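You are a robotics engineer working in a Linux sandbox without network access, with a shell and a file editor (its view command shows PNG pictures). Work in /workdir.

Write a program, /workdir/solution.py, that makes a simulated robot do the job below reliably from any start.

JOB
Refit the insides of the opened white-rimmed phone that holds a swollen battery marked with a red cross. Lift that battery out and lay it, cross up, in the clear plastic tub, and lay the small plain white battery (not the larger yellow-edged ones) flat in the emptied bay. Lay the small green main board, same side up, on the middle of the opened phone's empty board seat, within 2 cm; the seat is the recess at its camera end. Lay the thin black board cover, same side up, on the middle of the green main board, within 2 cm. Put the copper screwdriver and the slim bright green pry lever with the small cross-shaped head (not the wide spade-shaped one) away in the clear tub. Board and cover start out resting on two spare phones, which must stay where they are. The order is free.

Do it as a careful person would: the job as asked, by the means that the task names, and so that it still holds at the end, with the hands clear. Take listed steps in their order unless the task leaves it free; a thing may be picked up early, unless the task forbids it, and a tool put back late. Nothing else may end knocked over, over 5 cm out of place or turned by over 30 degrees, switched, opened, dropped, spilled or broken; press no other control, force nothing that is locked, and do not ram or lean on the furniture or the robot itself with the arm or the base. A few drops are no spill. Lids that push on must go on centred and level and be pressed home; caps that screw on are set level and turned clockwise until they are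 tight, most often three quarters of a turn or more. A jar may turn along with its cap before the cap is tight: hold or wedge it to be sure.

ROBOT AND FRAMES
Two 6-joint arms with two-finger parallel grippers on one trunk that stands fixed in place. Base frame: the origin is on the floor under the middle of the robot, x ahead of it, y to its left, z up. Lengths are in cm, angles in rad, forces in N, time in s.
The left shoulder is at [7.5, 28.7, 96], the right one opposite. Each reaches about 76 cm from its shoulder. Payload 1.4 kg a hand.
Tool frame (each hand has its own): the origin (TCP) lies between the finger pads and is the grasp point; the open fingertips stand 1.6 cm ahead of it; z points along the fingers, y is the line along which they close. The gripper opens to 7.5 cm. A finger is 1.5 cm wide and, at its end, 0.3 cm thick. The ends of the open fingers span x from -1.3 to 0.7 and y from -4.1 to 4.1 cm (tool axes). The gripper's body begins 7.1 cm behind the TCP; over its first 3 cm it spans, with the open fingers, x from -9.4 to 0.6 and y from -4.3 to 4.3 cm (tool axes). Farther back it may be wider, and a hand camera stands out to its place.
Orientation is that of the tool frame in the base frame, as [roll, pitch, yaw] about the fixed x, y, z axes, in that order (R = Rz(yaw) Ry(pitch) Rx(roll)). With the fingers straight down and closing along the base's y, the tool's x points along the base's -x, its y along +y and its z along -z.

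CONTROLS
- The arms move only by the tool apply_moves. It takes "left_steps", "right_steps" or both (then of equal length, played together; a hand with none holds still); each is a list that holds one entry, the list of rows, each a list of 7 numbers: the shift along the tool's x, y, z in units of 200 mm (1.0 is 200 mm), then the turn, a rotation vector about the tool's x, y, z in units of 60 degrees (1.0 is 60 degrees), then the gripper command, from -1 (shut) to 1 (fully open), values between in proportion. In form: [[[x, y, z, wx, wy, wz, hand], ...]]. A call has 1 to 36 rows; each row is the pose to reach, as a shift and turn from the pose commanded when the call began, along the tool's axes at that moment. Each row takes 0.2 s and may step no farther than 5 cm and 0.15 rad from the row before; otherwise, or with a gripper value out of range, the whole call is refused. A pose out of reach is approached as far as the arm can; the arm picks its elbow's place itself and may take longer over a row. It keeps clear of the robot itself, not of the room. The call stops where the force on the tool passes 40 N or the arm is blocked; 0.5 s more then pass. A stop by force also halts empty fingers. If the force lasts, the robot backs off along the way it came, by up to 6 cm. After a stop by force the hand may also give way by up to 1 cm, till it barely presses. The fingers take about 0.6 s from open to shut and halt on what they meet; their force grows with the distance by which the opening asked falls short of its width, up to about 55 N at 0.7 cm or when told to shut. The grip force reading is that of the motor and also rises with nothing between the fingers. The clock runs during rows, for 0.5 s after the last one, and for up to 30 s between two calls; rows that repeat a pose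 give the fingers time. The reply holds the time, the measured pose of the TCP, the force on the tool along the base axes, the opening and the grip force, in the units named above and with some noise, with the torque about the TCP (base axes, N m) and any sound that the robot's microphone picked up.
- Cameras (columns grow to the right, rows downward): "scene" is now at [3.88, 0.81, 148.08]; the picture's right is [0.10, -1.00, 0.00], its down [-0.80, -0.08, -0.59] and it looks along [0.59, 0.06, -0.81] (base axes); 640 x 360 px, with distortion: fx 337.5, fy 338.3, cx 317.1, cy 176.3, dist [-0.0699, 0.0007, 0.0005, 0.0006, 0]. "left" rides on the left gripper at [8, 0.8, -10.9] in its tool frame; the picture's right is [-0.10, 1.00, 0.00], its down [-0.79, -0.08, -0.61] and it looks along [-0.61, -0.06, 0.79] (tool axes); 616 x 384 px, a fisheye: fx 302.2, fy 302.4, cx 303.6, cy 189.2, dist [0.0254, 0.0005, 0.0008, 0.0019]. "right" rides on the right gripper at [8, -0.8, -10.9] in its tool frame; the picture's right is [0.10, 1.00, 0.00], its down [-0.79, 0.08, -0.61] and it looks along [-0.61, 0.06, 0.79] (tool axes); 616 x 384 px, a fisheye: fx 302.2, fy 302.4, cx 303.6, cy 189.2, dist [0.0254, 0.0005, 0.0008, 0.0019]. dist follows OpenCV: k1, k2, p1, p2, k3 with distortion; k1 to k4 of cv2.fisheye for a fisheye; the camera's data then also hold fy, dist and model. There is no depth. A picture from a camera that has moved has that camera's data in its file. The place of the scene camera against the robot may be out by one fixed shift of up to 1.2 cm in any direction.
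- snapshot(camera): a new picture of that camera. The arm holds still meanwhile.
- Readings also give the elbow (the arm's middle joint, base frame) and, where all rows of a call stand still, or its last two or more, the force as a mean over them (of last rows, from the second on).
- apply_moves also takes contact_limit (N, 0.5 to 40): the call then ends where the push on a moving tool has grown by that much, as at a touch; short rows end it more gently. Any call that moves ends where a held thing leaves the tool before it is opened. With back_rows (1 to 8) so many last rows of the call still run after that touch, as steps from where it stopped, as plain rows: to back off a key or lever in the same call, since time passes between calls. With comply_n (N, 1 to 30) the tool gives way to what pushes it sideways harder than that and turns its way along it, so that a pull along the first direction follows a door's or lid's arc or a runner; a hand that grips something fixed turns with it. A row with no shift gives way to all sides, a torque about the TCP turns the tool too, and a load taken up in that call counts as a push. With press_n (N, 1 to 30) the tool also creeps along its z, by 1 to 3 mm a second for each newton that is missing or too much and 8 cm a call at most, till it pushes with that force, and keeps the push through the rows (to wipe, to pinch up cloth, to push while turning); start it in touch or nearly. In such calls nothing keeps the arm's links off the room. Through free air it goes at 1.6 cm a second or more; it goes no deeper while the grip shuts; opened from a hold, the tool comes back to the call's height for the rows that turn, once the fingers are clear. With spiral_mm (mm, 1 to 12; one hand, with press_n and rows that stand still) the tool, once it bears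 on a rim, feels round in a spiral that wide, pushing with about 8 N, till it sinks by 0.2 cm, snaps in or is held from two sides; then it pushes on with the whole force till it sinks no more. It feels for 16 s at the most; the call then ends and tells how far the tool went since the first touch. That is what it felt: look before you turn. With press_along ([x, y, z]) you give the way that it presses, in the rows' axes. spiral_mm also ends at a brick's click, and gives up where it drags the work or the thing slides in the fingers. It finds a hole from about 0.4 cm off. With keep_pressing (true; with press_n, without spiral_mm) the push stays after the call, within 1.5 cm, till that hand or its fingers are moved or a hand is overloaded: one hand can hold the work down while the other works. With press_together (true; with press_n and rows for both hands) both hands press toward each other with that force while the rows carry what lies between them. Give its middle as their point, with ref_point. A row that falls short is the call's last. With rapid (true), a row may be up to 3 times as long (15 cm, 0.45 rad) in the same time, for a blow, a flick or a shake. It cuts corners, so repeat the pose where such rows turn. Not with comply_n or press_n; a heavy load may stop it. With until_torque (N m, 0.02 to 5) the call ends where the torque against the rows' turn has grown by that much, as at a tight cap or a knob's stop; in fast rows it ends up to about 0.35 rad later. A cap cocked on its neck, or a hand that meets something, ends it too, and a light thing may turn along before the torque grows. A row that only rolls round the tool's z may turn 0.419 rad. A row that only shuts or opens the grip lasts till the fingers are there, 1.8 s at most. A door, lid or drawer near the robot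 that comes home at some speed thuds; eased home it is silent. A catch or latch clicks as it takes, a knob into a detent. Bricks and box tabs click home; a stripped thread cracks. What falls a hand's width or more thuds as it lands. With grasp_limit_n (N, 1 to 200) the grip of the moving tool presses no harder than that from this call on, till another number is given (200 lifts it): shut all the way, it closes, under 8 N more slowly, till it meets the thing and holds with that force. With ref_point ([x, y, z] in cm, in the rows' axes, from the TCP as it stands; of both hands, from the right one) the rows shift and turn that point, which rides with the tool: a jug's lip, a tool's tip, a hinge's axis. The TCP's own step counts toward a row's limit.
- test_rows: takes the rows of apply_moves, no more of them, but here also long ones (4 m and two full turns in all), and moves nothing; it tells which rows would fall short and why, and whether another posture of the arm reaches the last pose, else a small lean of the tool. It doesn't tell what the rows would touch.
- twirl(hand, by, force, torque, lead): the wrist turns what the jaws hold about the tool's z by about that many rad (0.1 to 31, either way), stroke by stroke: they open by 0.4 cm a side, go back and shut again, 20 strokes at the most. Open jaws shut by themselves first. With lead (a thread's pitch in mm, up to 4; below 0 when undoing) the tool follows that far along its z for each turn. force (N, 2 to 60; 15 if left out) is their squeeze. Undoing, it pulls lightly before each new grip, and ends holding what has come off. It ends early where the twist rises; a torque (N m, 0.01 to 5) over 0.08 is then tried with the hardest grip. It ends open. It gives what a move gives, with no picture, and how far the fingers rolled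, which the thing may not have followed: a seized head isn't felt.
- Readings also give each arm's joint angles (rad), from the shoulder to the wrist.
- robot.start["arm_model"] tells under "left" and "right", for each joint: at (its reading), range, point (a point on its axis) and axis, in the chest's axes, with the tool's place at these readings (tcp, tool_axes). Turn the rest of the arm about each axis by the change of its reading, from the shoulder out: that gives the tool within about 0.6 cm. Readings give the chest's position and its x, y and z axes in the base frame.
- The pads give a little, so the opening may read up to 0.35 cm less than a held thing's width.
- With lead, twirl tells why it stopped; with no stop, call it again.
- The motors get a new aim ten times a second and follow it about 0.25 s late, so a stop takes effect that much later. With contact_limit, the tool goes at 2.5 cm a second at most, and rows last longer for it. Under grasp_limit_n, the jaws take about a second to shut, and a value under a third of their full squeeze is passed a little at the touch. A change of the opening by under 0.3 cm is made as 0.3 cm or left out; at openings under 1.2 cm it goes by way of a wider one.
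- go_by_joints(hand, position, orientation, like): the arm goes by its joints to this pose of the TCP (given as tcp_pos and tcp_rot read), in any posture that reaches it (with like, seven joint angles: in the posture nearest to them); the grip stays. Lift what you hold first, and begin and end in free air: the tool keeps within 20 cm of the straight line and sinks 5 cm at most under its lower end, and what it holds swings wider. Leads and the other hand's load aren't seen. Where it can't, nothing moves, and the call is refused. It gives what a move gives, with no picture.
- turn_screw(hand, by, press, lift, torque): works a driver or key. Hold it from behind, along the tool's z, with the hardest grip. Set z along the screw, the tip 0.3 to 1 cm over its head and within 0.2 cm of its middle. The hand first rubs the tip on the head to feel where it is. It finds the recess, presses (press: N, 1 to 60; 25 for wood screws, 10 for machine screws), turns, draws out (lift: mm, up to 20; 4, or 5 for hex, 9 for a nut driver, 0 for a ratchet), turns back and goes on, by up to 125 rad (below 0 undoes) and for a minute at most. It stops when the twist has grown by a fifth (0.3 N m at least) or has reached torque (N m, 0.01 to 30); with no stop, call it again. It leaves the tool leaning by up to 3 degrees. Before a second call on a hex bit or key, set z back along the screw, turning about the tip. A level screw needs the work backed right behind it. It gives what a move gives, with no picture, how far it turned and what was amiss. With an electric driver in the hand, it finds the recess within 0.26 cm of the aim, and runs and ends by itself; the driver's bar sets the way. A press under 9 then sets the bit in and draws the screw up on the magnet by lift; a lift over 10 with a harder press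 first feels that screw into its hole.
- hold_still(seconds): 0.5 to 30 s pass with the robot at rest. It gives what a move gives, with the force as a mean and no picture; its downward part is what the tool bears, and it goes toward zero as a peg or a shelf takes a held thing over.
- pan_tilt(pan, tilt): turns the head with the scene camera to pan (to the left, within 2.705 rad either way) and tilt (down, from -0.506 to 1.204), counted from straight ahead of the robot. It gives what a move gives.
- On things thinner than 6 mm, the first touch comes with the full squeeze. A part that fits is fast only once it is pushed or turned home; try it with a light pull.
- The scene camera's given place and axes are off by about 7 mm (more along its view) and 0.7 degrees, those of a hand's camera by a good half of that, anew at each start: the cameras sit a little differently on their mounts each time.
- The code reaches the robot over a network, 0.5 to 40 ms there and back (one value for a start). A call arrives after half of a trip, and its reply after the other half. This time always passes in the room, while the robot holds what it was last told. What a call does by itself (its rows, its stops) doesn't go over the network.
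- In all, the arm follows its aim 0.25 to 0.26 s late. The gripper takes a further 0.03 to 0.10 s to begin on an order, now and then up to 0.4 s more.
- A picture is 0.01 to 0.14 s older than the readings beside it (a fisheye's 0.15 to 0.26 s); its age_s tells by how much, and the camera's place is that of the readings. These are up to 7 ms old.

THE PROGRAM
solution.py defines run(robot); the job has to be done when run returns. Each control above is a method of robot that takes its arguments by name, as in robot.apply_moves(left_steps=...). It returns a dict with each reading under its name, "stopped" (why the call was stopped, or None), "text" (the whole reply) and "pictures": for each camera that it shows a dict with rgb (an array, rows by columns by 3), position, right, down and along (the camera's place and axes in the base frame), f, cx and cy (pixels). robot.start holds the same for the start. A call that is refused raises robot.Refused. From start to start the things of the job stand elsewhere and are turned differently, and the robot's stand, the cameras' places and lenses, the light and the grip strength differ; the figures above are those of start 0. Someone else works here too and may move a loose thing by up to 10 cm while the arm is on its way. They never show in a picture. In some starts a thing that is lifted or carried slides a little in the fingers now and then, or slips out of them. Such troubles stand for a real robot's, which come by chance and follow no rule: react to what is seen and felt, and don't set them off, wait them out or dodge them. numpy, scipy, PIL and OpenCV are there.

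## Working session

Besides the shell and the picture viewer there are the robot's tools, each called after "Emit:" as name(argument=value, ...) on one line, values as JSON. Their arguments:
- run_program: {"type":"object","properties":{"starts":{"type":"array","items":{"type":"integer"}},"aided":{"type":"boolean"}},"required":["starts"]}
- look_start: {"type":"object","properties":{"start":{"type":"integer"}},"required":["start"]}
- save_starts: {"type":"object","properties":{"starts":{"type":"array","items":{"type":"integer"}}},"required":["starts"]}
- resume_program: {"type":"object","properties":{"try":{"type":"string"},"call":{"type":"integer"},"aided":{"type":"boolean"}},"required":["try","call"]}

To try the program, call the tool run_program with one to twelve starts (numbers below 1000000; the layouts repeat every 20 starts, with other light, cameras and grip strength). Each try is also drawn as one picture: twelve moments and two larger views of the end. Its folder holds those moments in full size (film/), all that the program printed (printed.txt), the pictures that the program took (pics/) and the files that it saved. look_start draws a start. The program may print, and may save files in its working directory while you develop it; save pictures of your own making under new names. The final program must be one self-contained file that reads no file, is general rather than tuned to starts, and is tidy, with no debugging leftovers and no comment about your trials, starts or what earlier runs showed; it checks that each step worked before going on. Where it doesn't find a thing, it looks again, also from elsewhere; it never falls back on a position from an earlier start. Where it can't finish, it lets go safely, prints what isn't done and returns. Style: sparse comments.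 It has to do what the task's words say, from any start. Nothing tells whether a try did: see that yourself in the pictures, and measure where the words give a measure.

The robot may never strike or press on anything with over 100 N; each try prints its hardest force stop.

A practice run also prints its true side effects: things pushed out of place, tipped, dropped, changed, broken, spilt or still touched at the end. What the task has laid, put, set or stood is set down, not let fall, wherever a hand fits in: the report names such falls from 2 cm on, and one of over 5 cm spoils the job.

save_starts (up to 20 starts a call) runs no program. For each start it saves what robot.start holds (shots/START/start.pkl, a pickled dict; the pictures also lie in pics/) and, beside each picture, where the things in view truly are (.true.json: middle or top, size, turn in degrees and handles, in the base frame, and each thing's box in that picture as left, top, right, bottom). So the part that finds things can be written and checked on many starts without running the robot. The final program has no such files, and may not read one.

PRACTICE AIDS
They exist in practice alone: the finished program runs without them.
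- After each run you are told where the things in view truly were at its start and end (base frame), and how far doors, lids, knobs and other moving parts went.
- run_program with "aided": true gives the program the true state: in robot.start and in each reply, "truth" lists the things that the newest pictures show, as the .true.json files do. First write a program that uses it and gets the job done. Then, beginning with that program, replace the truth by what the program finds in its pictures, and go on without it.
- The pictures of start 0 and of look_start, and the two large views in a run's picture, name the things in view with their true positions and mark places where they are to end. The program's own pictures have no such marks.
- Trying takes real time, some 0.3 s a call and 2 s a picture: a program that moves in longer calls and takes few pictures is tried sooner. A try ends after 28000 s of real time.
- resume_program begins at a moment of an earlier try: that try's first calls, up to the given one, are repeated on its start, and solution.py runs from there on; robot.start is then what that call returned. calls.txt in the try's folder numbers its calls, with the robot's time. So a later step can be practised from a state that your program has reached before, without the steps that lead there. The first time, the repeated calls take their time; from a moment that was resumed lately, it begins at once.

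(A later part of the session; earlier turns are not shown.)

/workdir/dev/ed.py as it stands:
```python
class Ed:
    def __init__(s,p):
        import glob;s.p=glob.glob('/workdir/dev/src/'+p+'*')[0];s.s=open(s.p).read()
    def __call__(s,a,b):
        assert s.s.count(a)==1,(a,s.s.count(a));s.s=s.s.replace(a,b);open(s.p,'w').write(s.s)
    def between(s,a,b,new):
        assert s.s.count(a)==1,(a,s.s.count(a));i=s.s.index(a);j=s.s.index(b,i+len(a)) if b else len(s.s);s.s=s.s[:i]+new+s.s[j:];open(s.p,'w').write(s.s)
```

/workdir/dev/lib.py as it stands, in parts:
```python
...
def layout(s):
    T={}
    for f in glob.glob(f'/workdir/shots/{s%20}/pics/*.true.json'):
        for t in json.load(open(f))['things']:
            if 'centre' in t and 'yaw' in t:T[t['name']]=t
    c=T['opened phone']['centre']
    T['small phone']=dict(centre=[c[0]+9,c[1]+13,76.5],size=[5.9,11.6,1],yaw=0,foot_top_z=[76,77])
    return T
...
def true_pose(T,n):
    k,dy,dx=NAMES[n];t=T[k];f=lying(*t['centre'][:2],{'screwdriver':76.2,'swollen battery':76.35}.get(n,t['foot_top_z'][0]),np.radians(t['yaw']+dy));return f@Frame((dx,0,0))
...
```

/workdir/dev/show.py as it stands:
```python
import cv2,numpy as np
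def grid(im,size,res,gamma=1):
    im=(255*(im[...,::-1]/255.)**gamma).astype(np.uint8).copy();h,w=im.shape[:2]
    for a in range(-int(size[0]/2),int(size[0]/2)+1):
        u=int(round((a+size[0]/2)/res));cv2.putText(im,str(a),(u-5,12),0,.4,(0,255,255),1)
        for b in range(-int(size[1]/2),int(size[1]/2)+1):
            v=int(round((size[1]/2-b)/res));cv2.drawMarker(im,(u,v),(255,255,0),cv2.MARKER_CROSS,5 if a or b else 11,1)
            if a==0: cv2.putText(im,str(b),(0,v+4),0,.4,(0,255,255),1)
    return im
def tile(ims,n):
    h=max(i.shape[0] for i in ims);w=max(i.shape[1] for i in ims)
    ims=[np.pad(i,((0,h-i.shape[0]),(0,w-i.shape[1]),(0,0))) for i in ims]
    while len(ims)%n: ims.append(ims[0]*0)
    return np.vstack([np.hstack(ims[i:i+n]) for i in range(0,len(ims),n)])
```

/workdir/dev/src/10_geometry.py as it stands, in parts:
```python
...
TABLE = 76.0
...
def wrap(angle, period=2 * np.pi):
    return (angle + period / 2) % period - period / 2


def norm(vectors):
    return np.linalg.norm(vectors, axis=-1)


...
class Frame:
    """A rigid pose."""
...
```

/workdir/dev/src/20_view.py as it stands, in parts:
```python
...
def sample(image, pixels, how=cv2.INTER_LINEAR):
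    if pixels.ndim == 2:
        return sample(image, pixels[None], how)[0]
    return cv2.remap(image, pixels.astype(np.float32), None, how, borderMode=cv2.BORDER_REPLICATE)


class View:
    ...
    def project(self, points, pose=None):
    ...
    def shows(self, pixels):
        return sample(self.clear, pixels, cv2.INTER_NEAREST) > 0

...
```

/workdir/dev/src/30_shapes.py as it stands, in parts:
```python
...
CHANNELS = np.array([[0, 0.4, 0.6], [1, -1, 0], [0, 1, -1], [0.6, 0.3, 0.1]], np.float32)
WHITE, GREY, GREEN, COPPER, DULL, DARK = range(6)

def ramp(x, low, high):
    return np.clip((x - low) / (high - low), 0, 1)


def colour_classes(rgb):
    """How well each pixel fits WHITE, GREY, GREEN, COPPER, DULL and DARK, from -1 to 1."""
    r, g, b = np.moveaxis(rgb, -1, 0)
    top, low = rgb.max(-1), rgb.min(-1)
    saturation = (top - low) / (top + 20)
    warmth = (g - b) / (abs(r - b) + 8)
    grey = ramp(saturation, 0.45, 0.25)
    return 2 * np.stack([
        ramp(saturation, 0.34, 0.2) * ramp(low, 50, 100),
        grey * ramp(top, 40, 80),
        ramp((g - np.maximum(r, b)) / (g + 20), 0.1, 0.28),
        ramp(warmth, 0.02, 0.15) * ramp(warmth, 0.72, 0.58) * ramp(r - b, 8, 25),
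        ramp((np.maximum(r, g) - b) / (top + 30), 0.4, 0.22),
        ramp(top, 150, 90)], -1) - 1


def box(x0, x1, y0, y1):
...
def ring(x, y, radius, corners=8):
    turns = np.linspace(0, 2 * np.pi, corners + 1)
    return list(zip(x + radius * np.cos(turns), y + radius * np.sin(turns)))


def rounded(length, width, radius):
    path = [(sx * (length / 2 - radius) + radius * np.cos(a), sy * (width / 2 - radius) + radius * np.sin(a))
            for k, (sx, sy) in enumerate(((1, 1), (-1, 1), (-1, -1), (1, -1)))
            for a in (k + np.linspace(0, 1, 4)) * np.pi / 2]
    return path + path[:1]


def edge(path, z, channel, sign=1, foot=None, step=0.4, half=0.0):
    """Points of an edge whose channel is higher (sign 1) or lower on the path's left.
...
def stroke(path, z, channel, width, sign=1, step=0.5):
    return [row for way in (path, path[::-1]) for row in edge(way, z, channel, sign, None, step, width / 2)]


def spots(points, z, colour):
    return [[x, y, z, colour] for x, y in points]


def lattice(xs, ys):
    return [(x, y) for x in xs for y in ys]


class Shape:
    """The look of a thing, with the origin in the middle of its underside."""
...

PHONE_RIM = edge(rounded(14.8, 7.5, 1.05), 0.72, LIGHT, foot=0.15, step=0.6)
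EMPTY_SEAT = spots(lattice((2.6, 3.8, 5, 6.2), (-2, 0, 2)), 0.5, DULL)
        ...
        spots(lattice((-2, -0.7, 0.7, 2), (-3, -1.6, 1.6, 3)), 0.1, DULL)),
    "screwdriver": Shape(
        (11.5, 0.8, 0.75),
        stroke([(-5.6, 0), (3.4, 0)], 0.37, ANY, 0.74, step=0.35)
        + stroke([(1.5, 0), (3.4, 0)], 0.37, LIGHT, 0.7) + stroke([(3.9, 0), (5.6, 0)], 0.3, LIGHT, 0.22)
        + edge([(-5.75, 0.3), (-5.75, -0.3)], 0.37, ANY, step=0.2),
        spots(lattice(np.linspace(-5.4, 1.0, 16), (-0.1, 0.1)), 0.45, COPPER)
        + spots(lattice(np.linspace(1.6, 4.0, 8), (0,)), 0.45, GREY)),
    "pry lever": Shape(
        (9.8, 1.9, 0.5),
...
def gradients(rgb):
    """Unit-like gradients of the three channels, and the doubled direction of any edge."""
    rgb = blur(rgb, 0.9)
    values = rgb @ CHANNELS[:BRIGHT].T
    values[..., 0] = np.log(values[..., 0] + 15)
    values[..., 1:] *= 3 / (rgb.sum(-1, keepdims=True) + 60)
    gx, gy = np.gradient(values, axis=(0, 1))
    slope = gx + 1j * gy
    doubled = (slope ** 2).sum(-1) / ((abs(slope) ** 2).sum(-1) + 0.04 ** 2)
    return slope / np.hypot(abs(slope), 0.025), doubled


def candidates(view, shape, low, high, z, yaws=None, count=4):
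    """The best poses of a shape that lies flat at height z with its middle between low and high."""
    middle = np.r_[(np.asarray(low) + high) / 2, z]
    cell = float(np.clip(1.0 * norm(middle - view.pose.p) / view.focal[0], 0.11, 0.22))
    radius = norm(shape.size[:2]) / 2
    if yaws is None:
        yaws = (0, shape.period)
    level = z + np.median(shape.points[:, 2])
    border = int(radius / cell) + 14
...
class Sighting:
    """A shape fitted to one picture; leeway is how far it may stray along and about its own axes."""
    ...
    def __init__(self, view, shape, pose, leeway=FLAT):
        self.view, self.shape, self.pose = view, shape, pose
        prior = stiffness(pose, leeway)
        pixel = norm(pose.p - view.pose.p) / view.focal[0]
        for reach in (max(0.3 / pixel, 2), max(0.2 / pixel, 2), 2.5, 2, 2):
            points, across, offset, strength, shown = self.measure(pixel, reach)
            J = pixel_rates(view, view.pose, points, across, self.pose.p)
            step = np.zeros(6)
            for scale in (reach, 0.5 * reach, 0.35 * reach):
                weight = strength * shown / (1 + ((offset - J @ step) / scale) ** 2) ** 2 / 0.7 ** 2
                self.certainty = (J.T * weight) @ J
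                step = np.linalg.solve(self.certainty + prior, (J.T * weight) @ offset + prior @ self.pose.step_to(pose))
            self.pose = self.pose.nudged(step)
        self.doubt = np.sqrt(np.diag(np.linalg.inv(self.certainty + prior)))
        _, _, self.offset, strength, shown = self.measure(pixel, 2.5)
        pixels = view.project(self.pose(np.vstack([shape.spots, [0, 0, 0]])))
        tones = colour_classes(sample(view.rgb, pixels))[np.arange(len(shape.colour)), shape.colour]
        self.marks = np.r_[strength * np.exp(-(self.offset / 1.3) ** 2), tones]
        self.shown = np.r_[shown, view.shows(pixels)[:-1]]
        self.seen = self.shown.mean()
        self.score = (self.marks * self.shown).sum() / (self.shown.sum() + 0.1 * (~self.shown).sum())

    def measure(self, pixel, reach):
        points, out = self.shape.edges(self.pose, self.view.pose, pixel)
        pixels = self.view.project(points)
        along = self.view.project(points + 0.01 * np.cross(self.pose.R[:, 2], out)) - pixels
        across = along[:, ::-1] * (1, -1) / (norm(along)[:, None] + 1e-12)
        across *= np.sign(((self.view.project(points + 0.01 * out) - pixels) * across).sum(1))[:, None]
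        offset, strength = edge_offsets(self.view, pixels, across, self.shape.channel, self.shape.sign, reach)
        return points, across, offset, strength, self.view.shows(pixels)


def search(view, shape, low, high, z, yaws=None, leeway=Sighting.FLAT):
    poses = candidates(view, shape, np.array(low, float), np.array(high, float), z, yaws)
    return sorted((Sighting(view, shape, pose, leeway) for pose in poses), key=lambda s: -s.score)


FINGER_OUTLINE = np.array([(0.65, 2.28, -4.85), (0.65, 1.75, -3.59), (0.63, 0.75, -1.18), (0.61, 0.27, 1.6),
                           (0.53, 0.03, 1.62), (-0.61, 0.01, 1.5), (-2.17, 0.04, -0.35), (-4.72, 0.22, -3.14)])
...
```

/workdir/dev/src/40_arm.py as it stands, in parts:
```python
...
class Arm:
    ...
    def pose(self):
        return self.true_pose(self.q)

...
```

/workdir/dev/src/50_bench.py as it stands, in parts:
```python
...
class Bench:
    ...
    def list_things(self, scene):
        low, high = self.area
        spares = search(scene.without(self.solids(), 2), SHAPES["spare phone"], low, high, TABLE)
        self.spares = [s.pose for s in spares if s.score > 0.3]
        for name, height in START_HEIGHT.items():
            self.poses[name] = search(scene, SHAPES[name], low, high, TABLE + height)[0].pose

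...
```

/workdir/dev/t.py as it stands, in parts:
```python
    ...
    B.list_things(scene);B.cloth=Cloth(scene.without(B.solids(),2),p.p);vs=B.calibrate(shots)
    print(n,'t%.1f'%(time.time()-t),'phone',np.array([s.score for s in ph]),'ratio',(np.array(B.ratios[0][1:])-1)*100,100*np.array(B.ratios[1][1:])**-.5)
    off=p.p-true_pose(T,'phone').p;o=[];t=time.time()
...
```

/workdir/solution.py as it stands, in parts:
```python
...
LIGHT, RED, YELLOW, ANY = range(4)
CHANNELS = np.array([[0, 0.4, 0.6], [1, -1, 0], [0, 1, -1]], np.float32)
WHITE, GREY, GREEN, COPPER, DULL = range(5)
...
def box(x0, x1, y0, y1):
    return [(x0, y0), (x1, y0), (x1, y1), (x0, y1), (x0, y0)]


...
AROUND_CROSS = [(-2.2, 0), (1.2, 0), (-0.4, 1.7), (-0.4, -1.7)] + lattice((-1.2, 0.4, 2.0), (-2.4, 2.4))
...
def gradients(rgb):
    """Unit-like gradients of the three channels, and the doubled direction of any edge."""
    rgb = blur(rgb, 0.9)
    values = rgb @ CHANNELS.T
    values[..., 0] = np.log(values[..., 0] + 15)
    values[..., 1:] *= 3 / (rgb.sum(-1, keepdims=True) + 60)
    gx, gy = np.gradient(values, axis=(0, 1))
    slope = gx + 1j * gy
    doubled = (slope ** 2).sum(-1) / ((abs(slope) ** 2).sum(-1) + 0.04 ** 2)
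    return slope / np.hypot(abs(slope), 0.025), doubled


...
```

View /workdir/pics/a.png

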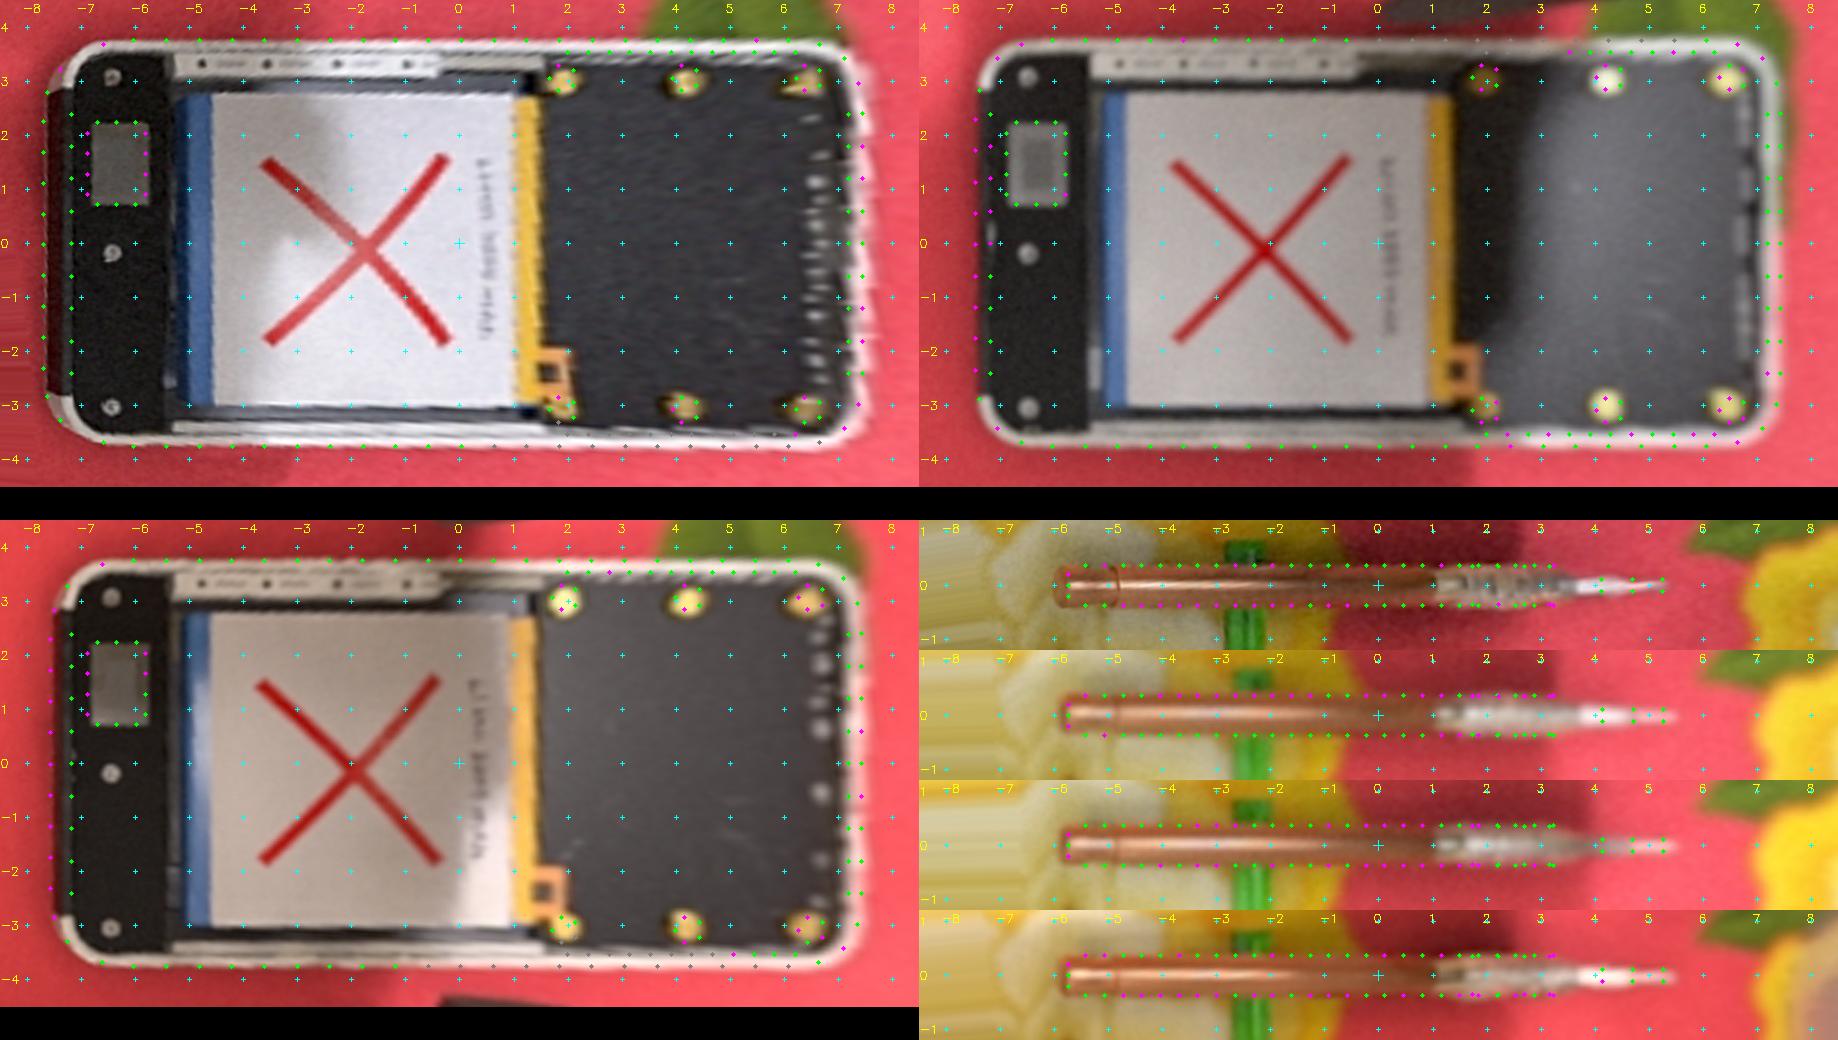

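```bash
cd /workdir/dev; python - <<'E'
from ed import Ed
e=Ed('30')
e.between('PHONE_RIM = ','    "tub"','''PHONE_RIM = np.roll(rounded(14.8, 7.5, 1.05)[:-1], 8, axis=0)
EMPTY_SEAT = lattice((2.6, 3.8, 5, 6.2), (-2, 0, 2))
BAY = Frame((-1.9, -0.1, 0.35))
SEAT = Frame((4.4, 0, 0.5))

SHAPES = {
    "loaded phone": Shape(
        (14.8, 7.5, 1.2),
        stroke(PHONE_RIM * (0.985, 0.97), 0.7, LIGHT, 0.25, step=0.6)
        + edge([(-4.8, 2.7), (-4.8, -2.9)], 0.8, BRIGHT) + edge([(1.4, -2.9), (1.4, 2.7)], 0.8, BRIGHT),
        spots(EMPTY_SEAT + lattice((-6.3,), (-2, -1)), 0.5, DARK) + spots(AROUND_CROSS + BAY.p[:2], 1.0, WHITE)),
    "phone": Shape(
        (14.8, 7.5, 0.75),
        edge(PHONE_RIM, 0.72, LIGHT, foot=0.15, step=0.5)
        + edge(box(-6.86, -5.76, 0.72, 2.24), 0.68, LIGHT, step=0.3)
        + edge([(-5.3, 3.5), (-5.3, 3.07), (-0.5, 3.07)], 0.72, LIGHT, step=0.3)
        + [row for y in (-3.05, -0.2, 3.05) for row in edge(ring(-6.47, y, 0.19, 6), 0.72, LIGHT)]
        + [row for x, y in lattice((2.05, 4.35, 6.62), (-3.05, 3.05))
           for row in edge(ring(x, y, 0.3, 6), 0.58, BRIGHT)],
        spots(lattice((-6.9, -6), (-2.2, -1.5, -0.8)), 0.7, DARK)),
''')
e("values = rgb @ CHANNELS[:BRIGHT].T\n    values[..., 0] = np.log(values[..., 0] + 15)\n    values[..., 1:] *=","values = rgb @ CHANNELS.T\n    values[..., [LIGHT, BRIGHT]] = np.log(values[..., [LIGHT, BRIGHT]] + 15)\n    values[..., [RED, YELLOW]] *=")
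e("ramp(warmth, 0.02, 0.15) * ramp(warmth, 0.72, 0.58)","ramp(warmth, 0.05, 0.17) * ramp(warmth, 0.6, 0.46)")
e.between('    "screwdriver": Shape(','    "pry lever"','''    "screwdriver": Shape(
        (11.5, 0.75, 0.75),
        stroke([(-5.6, 0), (3.2, 0)], 0.37, ANY, 0.72, step=0.35)
        + stroke([(1.5, 0), (3.3, 0)], 0.3, LIGHT, 0.6) + stroke([(3.9, 0), (5.5, 0)], 0.25, LIGHT, 0.3)
        + edge([(-5.8, 0.3), (-5.8, -0.3)], 0.5, ANY, step=0.15) + edge([(1.15, -0.2), (1.15, 0.2)], 0.5, RED, step=0.1),
        spots(lattice(np.linspace(-5.4, 0.7, 16), (-0.17, 0.17)), 0.4, COPPER)
        + spots(lattice(np.linspace(1.6, 4.2, 12), (0,)), 0.3, GREY)),
''')
e.between("        _, _, self.offset, strength, shown","    def measure",'''        _, _, offset, strength, shown = self.measure(pixel, 2)
        pixels = view.project(self.pose(np.vstack([shape.spots, [0, 0, 0]])))
        tones = colour_classes(sample(view.rgb, pixels))[np.arange(len(shape.colour)), shape.colour]
        self.marks = np.r_[strength * np.exp(-(offset / 1.5) ** 2), (tones + 1) / 2]
        self.shown = np.r_[shown, view.shows(pixels)[:-1]]
        self.seen = self.shown.mean()
        # Each kind of feature has to fit, and what is hidden counts as doubtful.
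        kinds, weight = np.r_[shape.channel, shape.colour + ANY + 1], np.where(self.shown, 1, 0.15)
        marks = np.where(self.shown, self.marks, 0.2)
        means = [np.average(marks[kinds == kind], weights=weight[kinds == kind]) for kind in set(kinds)]
        self.score = 1 / np.mean(1 / np.maximum(means, 0.02))

''')
e('''def search(view, shape, low, high, z, yaws=None, leeway=Sighting.FLAT):
    poses = candidates(view, shape, np.array(low, float), np.array(high, float), z, yaws)
''','''def search(view, shape, low, high, z, yaws=None, leeway=Sighting.FLAT):
    """Sightings of a shape with its middle between low and high, best first."""
    sight = 1.3 * (view.pose.p[2] - TABLE) + 14
    low, high = (np.clip(corner, view.pose.p[:2] - sight, view.pose.p[:2] + sight) for corner in (low, high))
    poses = candidates(view, shape, low, high, z, yaws, 3 if norm(high - low) < 10 else 8)
''')
e("z, yaws=None, count=4):","z, yaws, count):")
e=Ed('50')
e("if s.score > 0.3]","if s.score > 0.4][:3]")
E
sed -i "s/,'ratio',.*$/,[round(float(s.score),2) for s in search(scene.without([SHAPES['phone'].solid(p)],2),SHAPES['spare phone'],*B.area,TABLE)[:4]],[(s.p-p.p)[:2].round().tolist() for s in B.spares])/; s/np.array(\[s.score for s in ph\])/np.array([s.score for s in ph[:3]])/" t.py
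python t.py 0 > o0 & python t.py 1 > o1; wait; cat o0 o1
```

```text
20 t7.6 phone [0.84 0.6  0.59] [0.9, 0.86, 0.75, 0.65] [[9.0, 13.0], [9.0, 13.0], [-5.0, 15.0]]
    swollen 40/21 77/12 73/11 58/07 77/05 | tub 72/47 00/44 00/49 57/38 59/40 | white b 74/55 00/66 00/65 76/59 00/67 | main bo 61/57 00/48 00/41 00/35 00/39 | board c 75/59 91/00 85/00 00/40 00/37 | screwdr 00/17 00/42 00/08 65/42 48/09 | pry lev 72/16 52/54 00/27 77/15 74/66 t36
23 t6.1 phone [0.79 0.56 0.52] [0.9, 0.88, 0.72, 0.36] [[9.0, 13.0], [9.0, 13.0], [-5.0, 14.0]]
    swollen 29/07 58/07 66/09 53/07 82/06 | tub 71/49 00/33 00/47 52/41 73/39 | white b 74/54 90/69 00/71 41/66 00/61 | main bo 67/55 00/38 30/33 00/38 00/39 | board c 76/59 85/00 84/00 00/44 00/38 | screwdr 00/64 13/14 00/26 28/27 20/08 | pry lev 79/43 79/21 00/24 76/19 82/74 t43
29 t7.6 phone [0.7  0.6  0.59] [0.9, 0.9, 0.64, 0.37] [[9.0, 13.0], [9.0, 13.0], [-4.0, 14.0]]
    swollen 25/07 63/10 76/11 61/10 78/05 | tub 84/54 00/34 00/51 75/51 71/33 | white b 86/25 71/00 00/72 29/39 00/64 | main bo 47/00 00/48 58/37 00/27 00/37 | board c 80/57 90/00 89/00 74/44 76/35 | screwdr 00/42 08/40 00/21 67/09 50/09 | pry lev 54/35 83/28 00/30 75/22 66/00 t42
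32 t6.8 phone [0.61 0.6  0.57] [0.86, 0.65, 0.6, 0.59] [[-1.0, 33.0], [-12.0, 21.0], [-14.0, 34.0]]
    swollen 00/16 00/85 00/76 00/26 00/86 | tub 00/90 00/30 00/39 00/82 00/67 | white b 00/74 00/74 00/70 00/27 00/70 | main bo 00/63 00/52 00/43 00/78 00/40 | board c 00/80 00/91 00/90 00/85 00/39 | screwdr 00/43 00/27 00/26 00/36 00/09 | pry lev 00/32 00/24 00/28 00/26 00/17 t25
34 t6.7 phone [0.9  0.89 0.61] [0.83, 0.73, 0.48, 0.35] [[9.0, 13.0], [-5.0, 14.0], [10.0, 13.0]]
    swollen 48/07 72/06 69/13 50/07 85/06 | tub 87/48 00/58 00/54 63/47 68/39 | white b 85/66 00/59 00/71 00/47 00/70 | main bo 68/61 73/48 00/46 76/30 00/45 | board c 78/56 92/00 88/00 82/44 00/38 | screwdr 00/20 00/41 00/17 42/29 40/08 | pry lev 73/38 77/25 00/38 58/14 46/39 t41
36 t6.3 phone [0.69 0.66 0.61] [0.94, 0.94, 0.6, 0.46] [[9.0, 13.0], [9.0, 13.0], [-4.0, 14.0]]
    swollen 31/19 45/13 74/11 52/08 84/13 | tub 73/48 00/31 00/22 65/44 74/54 | white b 72/44 00/47 00/77 00/53 00/72 | main bo 41/54 63/47 00/43 00/34 00/45 | board c 84/60 89/00 85/00 00/45 00/37 | screwdr 00/48 30/08 00/21 57/16 14/08 | pry lev 86/48 79/29 00/27 81/63 65/23 t39
22 t6.9 phone [0.6  0.6  0.56] [0.88, 0.67, 0.47, 0.46] [[9.0, 13.0], [-5.0, 14.0], [7.0, -19.0]]
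    swollen 21/07 81/13 68/13 48/07 80/06 | tub 89/56 76/32 00/44 71/57 00/30 | white b 66/24 00/71 00/68 00/48 00/66 | main bo 66/55 74/38 00/39 72/41 00/31 | board c 80/57 90/45 87/00 82/38 00/33 | screwdr 00/09 14/43 00/46 00/14 40/11 | pry lev 79/44 85/30 00/28 00/36 00/34 t40
27 t6.8 phone [0.52 0.49 0.41] [0.62, 0.46, 0.43, 0.34] [[-8.0, 28.0], [-4.0, 30.0], [-4.0, 29.0]]
    swollen 00/21 00/66 00/66 00/27 00/76 | tub 00/79 00/32 00/46 00/63 00/68 | white b 00/16 00/57 00/67 00/48 00/62 | main bo 00/50 00/50 00/37 00/40 00/42 | board c 00/53 00/45 00/39 00/45 00/39 | screwdr 00/43 00/40 00/26 00/44 00/30 | pry lev 00/84 00/83 00/25 00/73 00/48 t22
30 t6.6 phone [0.71 0.55 0.46] [0.87, 0.57, 0.46, 0.41] [[9.0, 13.0], [-4.0, 14.0], [7.0, -19.0]]
    swollen 19/08 70/07 68/09 44/07 85/07 | tub 90/59 68/29 00/44 71/51 57/56 | white b 82/37 70/71 00/66 00/41 00/72 | main bo 52/52 00/20 61/21 67/38 00/40 | board c 81/59 89/00 87/00 00/44 00/37 | screwdr 00/35 34/08 00/41 00/09 27/53 | pry lev 65/40 76/27 00/25 61/16 00/19 t45
33 t6.6 phone [0.8  0.6  0.57] [0.81, 0.58, 0.5, 0.33] [[9.0, 13.0], [-4.0, 14.0], [8.0, 13.0]]
    swollen 45/07 69/07 65/07 32/06 81/03 | tub 86/48 00/31 00/55 76/42 58/39 | white b 84/57 66/67 00/71 00/15 00/67 | main bo 70/57 62/39 00/35 79/40 00/45 | board c 81/52 84/00 81/00 79/43 00/35 | screwdr 00/53 09/08 00/48 00/11 08/09 | pry lev 70/43 77/28 00/22 00/26 00/07 t42
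35 t7.0 phone [0.76 0.55 0.51] [0.82, 0.78, 0.5, 0.37] [[9.0, 13.0], [9.0, 13.0], [-4.0, 14.0]]
    swollen 18/07 60/09 75/11 61/06 79/07 | tub 64/42 00/35 00/49 76/53 73/37 | white b 67/50 00/67 00/70 00/57 00/69 | main bo 64/54 00/47 60/24 00/39 00/38 | board c 76/55 89/00 86/00 00/41 00/39 | screwdr 00/28 21/14 00/08 65/40 60/08 | pry lev 68/37 76/26 00/24 72/23 79/75 t41
39 t6.3 phone [0.76 0.55 0.37] [0.83, 0.6, 0.37, 0.22] [[9.0, 13.0], [-5.0, 14.0]]
    swollen 36/07 83/07 81/09 32/05 77/03 | tub 88/50 00/34 00/47 66/40 57/40 | white b 86/43 82/76 00/70 00/33 00/69 | main bo 66/54 00/43 00/38 82/39 72/38 | board c 85/53 92/42 89/00 72/37 00/35 | screwdr 00/50 08/11 00/63 00/09 00/09 | pry lev 84/49 79/34 00/22 00/13 00/11 t38
```

```bash
cd /workdir/dev; cat > t2.py <<'E'
from lib import *
def groups(s):
    k=np.r_[s.shape.channel,s.shape.colour+ANY+1];return ' '.join('%s%02d'%('lrybaWGNCUD'[j],100*s.marks[(k==j)].mean()) for j in set(k))
name=sys.argv[1]
for f in sorted(glob.glob('/workdir/runs/007_*/v.pkl')):
    n=int(f[-8:-6]);sc,vs,P=pickle.load(open(f,'rb'));T=layout(n);ph=true_pose(T,'phone').p
    if name=='loaded phone':sc.pose=sc.given;tr=true_pose(T,'phone');area=(22,-35),(75,35)
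    else:tr=true_pose(T,name);area=(ph[:2]+(-15,-50),ph[:2]+(20,35))
    for v in ([sc] if sys.argv[2]=='s' else [vs[int(i)] for i in sys.argv[2]]):
        S=search(v,SHAPES[name],*area,tr.p[2]);g=[s for s in S if norm((s.pose.p-tr.p)[:2])<3][:2];b=[s for s in S if norm((s.pose.p-tr.p)[:2])>3][:2]
        print(n,' ; '.join('%.2f %s yaw%.0f'%(s.score,groups(s),np.degrees(wrap(s.pose.yaw-tr.yaw))) for s in g),' ||',' ; '.join('%.2f %s %s'%(s.score,groups(s),(s.pose.p-ph)[:2].round()) for s in b))
E
python t2.py 'loaded phone' s > o0 & python t2.py 'main board' s > o1; wait; cat o0 o1; python t2.py 'white battery' 0 > o0 & python t2.py 'screwdriver' 6 > o1; wait; cat o0 o1
```

```text
20 0.84 l75 D97 b69 W100 yaw0  || 0.60 l40 D100 b60 W64 [ 13. -25.] ; 0.59 l45 D48 b68 W100 [-4. -1.]
22 0.60 l70 D34 b74 W100 yaw0  || 0.60 l41 D99 b56 W66 [  6. -23.] ; 0.56 l57 D92 b40 W55 [  4. -27.]
23 0.79 l68 D83 b70 W100 yaw0  || 0.56 l47 D93 b49 W50 [ 11. -22.] ; 0.52 l45 D97 b46 W45 [  8. -22.]
27 0.49 l60 D25 b64 W100 yaw-0  || 0.52 l45 D99 b46 W44 [  7. -28.] ; 0.41 l44 D100 b22 W50 [  7. -22.]
29 0.70 l70 D59 b60 W100 yaw0 ; 0.22 l63 D25 b08 W100 yaw180  || 0.60 l33 D87 b77 W78 [  7. -18.] ; 0.59 l35 D80 b75 W73 [ 10. -18.]
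30 0.71 l71 D73 b53 W100 yaw0  || 0.55 l43 D100 b47 W51 [  7. -22.] ; 0.46 l27 D100 b40 W60 [-10. -30.]
32 0.37 l66 D14 b72 W100 yaw-0  || 0.61 l33 D84 b83 W88 [ 10. -19.] ; 0.60 l32 D74 b87 W89 [  7. -19.]
33 0.80 l79 D90 b60 W100 yaw1 ; 0.60 l39 D65 b64 W100 yaw10  || 0.57 l45 D43 b63 W100 [-3.  1.] ; 0.54 l40 D91 b52 W52 [ 11. -21.]
34 0.90 l77 D100 b87 W100 yaw1 ; 0.89 l73 D100 b89 W100 yaw-0  || 0.50 l42 D100 b44 W40 [  8. -22.] ; 0.48 l40 D96 b49 W35 [ 12. -21.]
35 0.76 l63 D88 b62 W100 yaw0  || 0.55 l44 D97 b50 W49 [  7. -19.] ; 0.51 l50 D100 b52 W34 [ 10. -19.]
36 0.69 l74 D54 b63 W100 yaw0  || 0.66 l59 D94 b46 W84 [  5. -18.] ; 0.61 l49 D96 b47 W70 [  9. -20.]
39 0.76 l76 D72 b64 W100 yaw0  || 0.55 l41 D41 b70 W95 [-4.  1.] ; 0.37 l52 D94 b21 W30 [ 10. -21.]
20 0.62 l87 r29 G100 U100 yaw1 ; 0.58 l47 r35 G100 U100 yaw95  || 0.55 l42 r33 G100 U100 [-6.  0.] ; 0.52 l32 r38 G98 U100 [ 8. 15.]
22 0.68 l80 r37 G100 U100 yaw0 ; 0.56 l39 r37 G100 U100 yaw93  || 0.57 l46 r36 G100 U93 [-4.  1.] ; 0.56 l52 r34 G86 U82 [-4. 10.]
23 0.67 l82 r36 G100 U100 yaw2 ; 0.53 l49 r27 G100 U100 yaw95  || 0.52 l48 r34 G78 U71 [-4. 11.] ; 0.52 l43 r29 G100 U96 [-5.  1.]
27 0.69 l91 r36 G100 U100 yaw0 ; 0.57 l52 r31 G100 U100 yaw94  || 0.53 l33 r40 G99 U92 [10. 10.] ; 0.46 l26 r36 G95 U92 [10. 11.]
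29 0.58 l48 r37 G92 U91 yaw23 ; 0.55 l91 r24 G100 U100 yaw1  || 0.53 l32 r45 G84 U85 [10. 12.]
30 0.51 l48 r26 G100 U100 yaw50 ; 0.47 l42 r24 G100 U99 yaw-33  || 0.54 l36 r40 G92 U92 [10. 16.] ; 0.50 l42 r28 G95 U87 [10. 10.]
32 0.64 l81 r33 G100 U100 yaw0 ; 0.54 l49 r29 G100 U100 yaw91  || 0.60 l44 r40 G100 U99 [-5.  1.] ; 0.51 l27 r47 G91 U97 [10. 16.]
33 0.70 l63 r46 G100 U100 yaw1 ; 0.57 l40 r38 G100 U98 yaw92  || 0.58 l48 r38 G100 U84 [-5.  2.] ; 0.53 l44 r32 G87 U86 [-4. 11.]
34 0.78 l82 r52 G100 U100 yaw3 ; 0.55 l42 r34 G100 U100 yaw89  || 0.63 l47 r44 G100 U100 [-4.  1.] ; 0.50 l36 r29 G100 U100 [10. 16.]
35 0.67 l83 r35 G100 U100 yaw1 ; 0.57 l46 r35 G100 U100 yaw96  || 0.54 l45 r32 G100 U89 [-7.  3.] ; 0.32 l35 r12 G100 U100 [ 7. 13.]
36 0.43 l52 r18 G100 U100 yaw-100 ; 0.38 l85 r13 G100 U100 yaw2  || 0.58 l44 r37 G100 U100 [-5.  3.] ; 0.50 l54 r23 G100 U100 [ 8. 17.]
39 0.67 l60 r43 G100 U100 yaw1 ; 0.54 l48 r30 G100 U94 yaw99  || 0.56 l49 r35 G98 U82 [-6.  2.] ; 0.54 l50 r36 G76 U76 [-5. 11.]
20   || 0.62 l57 y72 W56 [-2. -1.] ; 0.61 l40 y71 W91 [-2. -0.]
22   || 0.71 l48 y72 W85 [-0.  0.] ; 0.69 l71 y75 W40 [-0. -1.]
23 0.89 l90 y80 W100 yaw0 ; 0.06 l56 y02 W100 yaw91  || 0.73 l55 y65 W70 [-1.  1.] ; 0.48 l59 y27 W72 [-2.  1.]
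27 0.74 l86 y53 W100 yaw-2 ; 0.40 l32 y29 W100 yaw13  || 0.81 l72 y81 W42 [-1.  1.] ; 0.71 l58 y72 W61 [-1.  2.]
29 0.71 l89 y48 W100 yaw-0 ; 0.67 l87 y42 W100 yaw0  || 
30 0.70 l96 y44 W100 yaw0 ; 0.06 l84 y01 W100 yaw-89  || 0.72 l51 y74 W85 [-1.  1.] ; 0.46 l60 y25 W88 [-1.  1.]
32 0.41 l58 y21 W83 yaw-4  || 0.71 l58 y61 W88 [-1.  1.] ; 0.70 l47 y92 W72 [-1. -1.]
33 0.66 l86 y41 W100 yaw1 ; 0.14 l72 y05 W100 yaw-179  || 0.68 l45 y68 W80 [-1.  1.] ; 0.57 l53 y37 W76 [-2.  1.]
34   || 0.64 l45 y53 W92 [-0.  1.] ; 0.56 l47 y60 W55 [ 0. -0.]
35 0.28 l28 y16 W87 yaw-27  || 0.71 l46 y61 W70 [-3.  2.] ; 0.53 l26 y78 W39 [-3.  1.]
36   || 0.49 l46 y48 W36 [-1.  2.] ; 0.36 l40 y01 W37 [-1.  2.]
39 0.82 l79 y71 W100 yaw1 ; 0.27 l81 y11 W100 yaw90  || 0.76 l56 y77 W92 [-2.  2.] ; 0.57 l61 y37 W87 [-3.  2.]
20 0.39 l34 r18 a43 G100 C87 yaw2 ; 0.15 l21 r04 a41 G44 C74 yaw1  || 0.09 l55 r00 a58 G100 C96 [ 13. -23.] ; 0.09 l61 r00 a52 G100 C99 [ 13. -23.]
22 0.41 l32 r26 a32 G99 C93 yaw1 ; 0.11 l35 r02 a23 G87 C81 yaw2  || 0.17 l14 r05 a42 G100 C97 [-14.   2.] ; 0.11 l17 r02 a49 G100 C96 [-14.   1.]
23 0.23 l66 r06 a24 G100 C100 yaw2 ; 0.08 l20 r00 a46 G77 C72 yaw3  || 0.09 l63 r00 a87 G100 C52 [ 18. -20.] ; 0.09 l52 r00 a41 G100 C63 [  3. -16.]
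27 0.44 l43 r31 a24 G100 C100 yaw1 ; 0.21 l50 r06 a28 G85 C81 yaw0  || 0.32 l52 r10 a45 G95 C100 [ 18. -20.] ; 0.12 l31 r02 a40 G99 C96 [ 15. -22.]
29 0.63 l55 r67 a43 G100 C74 yaw3  || 0.10 l61 r02 a49 G98 C88 [ 14. -17.] ; 0.09 l55 r00 a86 G97 C57 [ 19. -11.]
30 0.27 l27 r10 a34 G66 C71 yaw3  || 0.47 l29 r53 a31 G96 C99 [ 15. -18.] ; 0.16 l53 r04 a37 G88 C84 [ 14. -20.]
32 0.37 l43 r15 a29 G100 C100 yaw1 ; 0.17 l47 r04 a30 G74 C78 yaw4  || 0.09 l56 r00 a75 G100 C69 [ 17. -21.] ; 0.09 l61 r00 a34 G100 C81 [  3. -14.]
33 0.08 l29 r01 a42 G46 C76 yaw3  || 0.09 l61 r00 a67 G93 C99 [  3. -14.] ; 0.09 l61 r00 a92 G99 C92 [ 17. -18.]
34 0.53 l49 r51 a28 G100 C97 yaw1 ; 0.08 l14 r01 a33 G39 C91 yaw-1  || 0.09 l27 r02 a41 G100 C92 [ 15. -20.] ; 0.09 l47 r00 a43 G100 C91 [ 15. -22.]
35 0.59 l38 r65 a49 G100 C74 yaw3 ; 0.27 l24 r12 a43 G39 C63 yaw2  || 0.09 l53 r00 a51 G100 C88 [ 13. -19.] ; 0.09 l45 r00 a46 G100 C85 [ 13. -20.]
36 0.17 l60 r04 a36 G100 C95 yaw1 ; 0.09 l26 r02 a33 G47 C77 yaw2  || 0.09 l57 r00 a36 G100 C78 [ 14. -20.] ; 0.09 l27 r00 a49 G100 C98 [-15.   3.]
39   || 0.09 l63 r00 a64 G100 C81 [  2. -12.] ; 0.09 l36 r00 a71 G93 C91 [ 16. -21.]
```

```bash
cd /workdir/dev; python - <<'E'
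from ed import Ed
e=Ed('30')
e("WHITE, GREY, GREEN, COPPER, DULL, DARK = range(6)","WHITE, GREY, GREEN, COPPER, NO_COPPER, DULL = range(6)")
e.between('def colour_classes','def box','''def colour_classes(rgb):
    """How well each pixel fits each of the colours, from -1 to 1."""
    r, g, b = np.moveaxis(rgb, -1, 0)
    top, low = np.maximum(np.maximum(r, g), b), np.minimum(np.minimum(r, g), b)
    saturation = (top - low) / (top + 20)
    warmth = (g - b) / (abs(r - b) + 8)
    copper = ramp(warmth, 0.05, 0.17) * ramp(warmth, 0.6, 0.46) * ramp((r - b) / (r + 20), 0.15, 0.35)
    return 2 * np.stack([
        ramp(saturation, 0.34, 0.2) * ramp(low, 50, 100),
        ramp(saturation, 0.4, 0.24) * ramp(top, 40, 80),
        ramp((g - np.maximum(r, b)) / (g + 20), 0.1, 0.28),
        copper, 1 - copper,
        ramp((np.maximum(r, g) - b) / (top + 30), 0.4, 0.22)], -1) - 1


''')
e("spots(EMPTY_SEAT + lattice((-6.3,), (-2, -1)), 0.5, DARK)","spots(EMPTY_SEAT, 0.5, DULL)")
e("stroke(PHONE_RIM * (0.985, 0.97), 0.7, LIGHT, 0.25, step=0.6)\n","stroke(PHONE_RIM * (0.985, 0.97), 0.7, LIGHT, 0.25, step=0.8) + edge(PHONE_RIM, 0.7, RED, -1, foot=0.2)\n")
e(",\n        spots(lattice((-6.9, -6), (-2.2, -1.5, -0.8)), 0.7, DARK)),",",\n        spots(lattice((-6.5, -3, 0, 3, 6), (-2.2, 0, 2.2)), 0.7, DULL)),")
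e.between('    "screwdriver": Shape(','    "pry lever"','''    "screwdriver": Shape(
        (11.5, 0.75, 0.75),
        stroke([(-5.6, 0), (3.2, 0)], 0.37, ANY, 0.66, step=0.35)
        + stroke([(1.5, 0), (3.3, 0)], 0.3, LIGHT, 0.55) + stroke([(3.9, 0), (5.5, 0)], 0.25, LIGHT, 0.3)
        + edge([(-5.8, 0.3), (-5.8, -0.3)], 0.45, ANY, step=0.15)
        + edge([(1.15, -0.2), (1.15, 0.2)], 0.5, RED, step=0.1),
        spots(lattice(np.linspace(-5.4, 0.7, 16), (-0.18, 0.18)), 0.4, COPPER)
        + spots(lattice(np.linspace(-5.4, 0.7, 6), (-0.75, 0.75)) + lattice((-7.5, -7, -6.5, 2, 3, 4, 5), (0,)),
                0.4, NO_COPPER)
        + spots(lattice(np.linspace(1.6, 4.2, 12), (0,)), 0.3, GREY)),
''')
e.between("        # Each kind of feature","    def measure",'''        # The edges and each of the colours have to fit; what is hidden counts as doubtful.
        kinds, weight = np.r_[np.full(len(offset), -1), shape.colour], np.where(self.shown, 1, 0.1)
        self.score = np.prod([np.average((self.marks * self.shown)[kinds == kind], weights=weight[kinds == kind])
                              for kind in set(kinds)])

''')
E
sed -i 's/lrybaWGNCUD/lrybaWGNCcU/' t2.py; python t.py 0 > o0 & python t.py 1 > o1; wait; cat o0 o1
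```

```text
20 t5.2 phone [0.66 0.46 0.45] [0.83, 0.78, 0.44, 0.39] [[9.0, 13.0], [9.0, 13.0], [-5.0, 14.0]]
    swollen 36/31 67/09 62/02 47/34 65/17 | tub 72/47 00/42 00/44 62/36 62/39 | white b 67/55 00/59 00/42 78/43 00/54 | main bo 70/44 00/23 00/28 00/23 00/25 | board c 58/41 84/00 75/00 00/27 00/24 | screwdr 00/23 00/18 00/12 37/27 33/17 | pry lev 47/05 23/21 00/00 59/15 58/47 t30
23 t5.1 phone [0.65 0.57 0.24] [0.85, 0.57, 0.53, 0.21] [[9.0, 13.0], [9.0, 13.0], [-5.0, 14.0]]
    swollen 26/31 55/27 57/12 47/29 74/17 | tub 69/50 00/30 00/44 57/44 66/37 | white b 69/53 84/59 00/63 81/49 00/58 | main bo 64/40 00/25 49/18 00/25 00/27 | board c 60/40 70/00 69/00 00/29 00/23 | screwdr 00/31 38/12 00/17 25/24 43/26 | pry lev 63/18 64/07 00/04 47/09 68/49 t32
29 t5.5 phone [0.65 0.6  0.22] [0.83, 0.4, 0.29, 0.23] [[9.0, 13.0], [-4.0, 15.0]]
    swollen 22/32 58/32 69/02 45/24 67/17 | tub 83/54 00/34 00/48 74/50 70/33 | white b 86/42 79/00 00/64 39/62 00/50 | main bo 69/00 00/24 57/23 00/28 00/26 | board c 67/39 82/00 79/00 58/27 58/22 | screwdr 27/29 35/18 00/15 55/23 23/14 | pry lev 27/15 63/15 00/08 54/05 50/00 t28
32 t4.4 phone [0.66 0.61 0.25] [0.78, 0.38, 0.35, 0.24] [[9.0, 13.0]]
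    swollen 25/31 74/31 67/13 38/24 81/18 | tub 91/51 00/33 00/36 67/44 68/42 | white b 80/53 56/70 00/65 00/54 00/56 | main bo 64/44 00/32 00/30 78/26 00/33 | board c 65/41 87/31 77/00 76/29 00/27 | screwdr 48/27 48/12 00/15 12/46 26/24 | pry lev 70/23 62/11 00/07 00/02 16/06 t32
34 t5.8 phone [0.73 0.25 0.24] [0.76, 0.66, 0.24, 0.23] [[9.0, 13.0], [-5.0, 14.0]]
    swollen 43/36 60/11 62/08 46/24 76/18 | tub 88/48 00/55 00/48 62/48 72/39 | white b 91/60 00/54 00/61 00/51 00/60 | main bo 70/44 63/25 00/32 75/29 00/31 | board c 62/39 84/00 79/00 68/29 00/24 | screwdr 00/24 00/10 00/01 12/35 41/26 | pry lev 52/16 68/10 00/11 38/05 20/11 t33
36 t5.2 phone [0.71 0.64 0.32] [0.9, 0.83, 0.48, 0.3] [[9.0, 13.0], [9.0, 13.0], [-5.0, 14.0]]
    swollen 25/35 26/17 64/03 46/24 78/06 | tub 77/49 00/35 00/24 64/43 75/59 | white b 80/48 00/39 00/67 00/48 00/60 | main bo 66/42 53/27 00/21 00/27 00/27 | board c 73/44 78/00 73/00 00/28 00/22 | screwdr 45/27 40/06 00/15 42/22 42/25 | pry lev 75/25 61/09 00/07 70/47 43/06 t34
22 t4.8 phone [0.7  0.61 0.23] [0.77, 0.46, 0.33, 0.29] [[9.0, 13.0], [-5.0, 14.0]]
    swollen 29/34 72/11 62/15 51/26 73/07 | tub 88/55 76/33 00/41 71/62 00/29 | white b 73/49 00/58 00/57 00/60 00/57 | main bo 64/39 60/24 00/24 74/26 00/22 | board c 69/40 81/31 79/00 71/22 00/20 | screwdr 39/22 45/07 00/05 00/21 27/10 | pry lev 65/17 73/11 00/10 00/08 00/10 t33
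27 t5.1 phone [0.56 0.51 0.37] [0.79, 0.74, 0.42, 0.28] [[9.0, 13.0], [9.0, 13.0], [-4.0, 14.0]]
    swollen 00/30 61/36 58/08 43/26 70/09 | tub 81/51 00/31 00/46 78/44 72/73 | white b 74/44 83/53 00/63 00/51 00/59 | main bo 71/37 00/30 63/21 00/26 00/29 | board c 66/34 80/00 74/00 00/32 00/28 | screwdr 43/27 38/20 00/07 31/25 29/27 | pry lev 30/22 68/09 00/11 50/35 14/13 t31
30 t4.7 phone [0.66 0.58 0.33] [0.77, 0.33, 0.31, 0.3] [[9.0, 13.0]]
    swollen 24/33 60/31 57/11 44/25 72/09 | tub 92/59 67/29 00/37 73/48 57/56 | white b 87/49 84/60 00/61 00/47 00/58 | main bo 63/37 00/24 51/00 70/26 00/26 | board c 67/40 83/00 74/00 00/28 00/23 | screwdr 00/31 40/13 00/18 14/28 13/23 | pry lev 43/14 62/08 00/03 42/02 00/00 t31
33 t4.5 phone [0.76 0.5  0.37] [0.71, 0.35, 0.28, 0.2] [[9.0, 13.0]]
    swollen 36/33 53/30 48/11 47/29 79/17 | tub 82/47 00/32 00/48 77/43 61/37 | white b 86/54 80/58 00/61 00/54 00/57 | main bo 59/36 50/21 00/20 79/29 00/31 | board c 68/36 75/00 64/00 68/27 00/21 | screwdr 00/33 40/10 00/14 14/32 16/18 | pry lev 50/17 57/08 00/00 00/00 00/00 t32
35 t5.4 phone [0.67 0.56 0.31] [0.62, 0.55, 0.26, 0.22] [[9.0, 13.0], [9.0, 13.0]]
    swollen 26/31 59/35 62/17 53/09 70/14 | tub 61/42 00/33 00/44 79/54 74/40 | white b 75/53 00/72 00/66 00/50 00/57 | main bo 71/35 00/23 71/18 00/26 00/27 | board c 59/38 86/00 76/00 00/30 00/25 | screwdr 00/34 00/16 00/06 46/29 27/19 | pry lev 46/14 59/11 00/04 55/08 60/55 t31
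39 t4.7 phone [0.76 0.53 0.44] [0.73, 0.37, 0.22, 0.12] [[9.0, 13.0]]
    swollen 37/33 72/37 73/13 37/12 71/15 | tub 85/50 00/34 00/44 64/37 61/38 | white b 80/54 72/62 00/63 00/40 00/52 | main bo 52/35 00/33 00/28 76/26 65/29 | board c 73/38 86/25 79/00 54/22 00/21 | screwdr 51/31 33/15 00/13 19/38 07/19 | pry lev 69/24 63/13 00/04 00/00 00/02 t34
```

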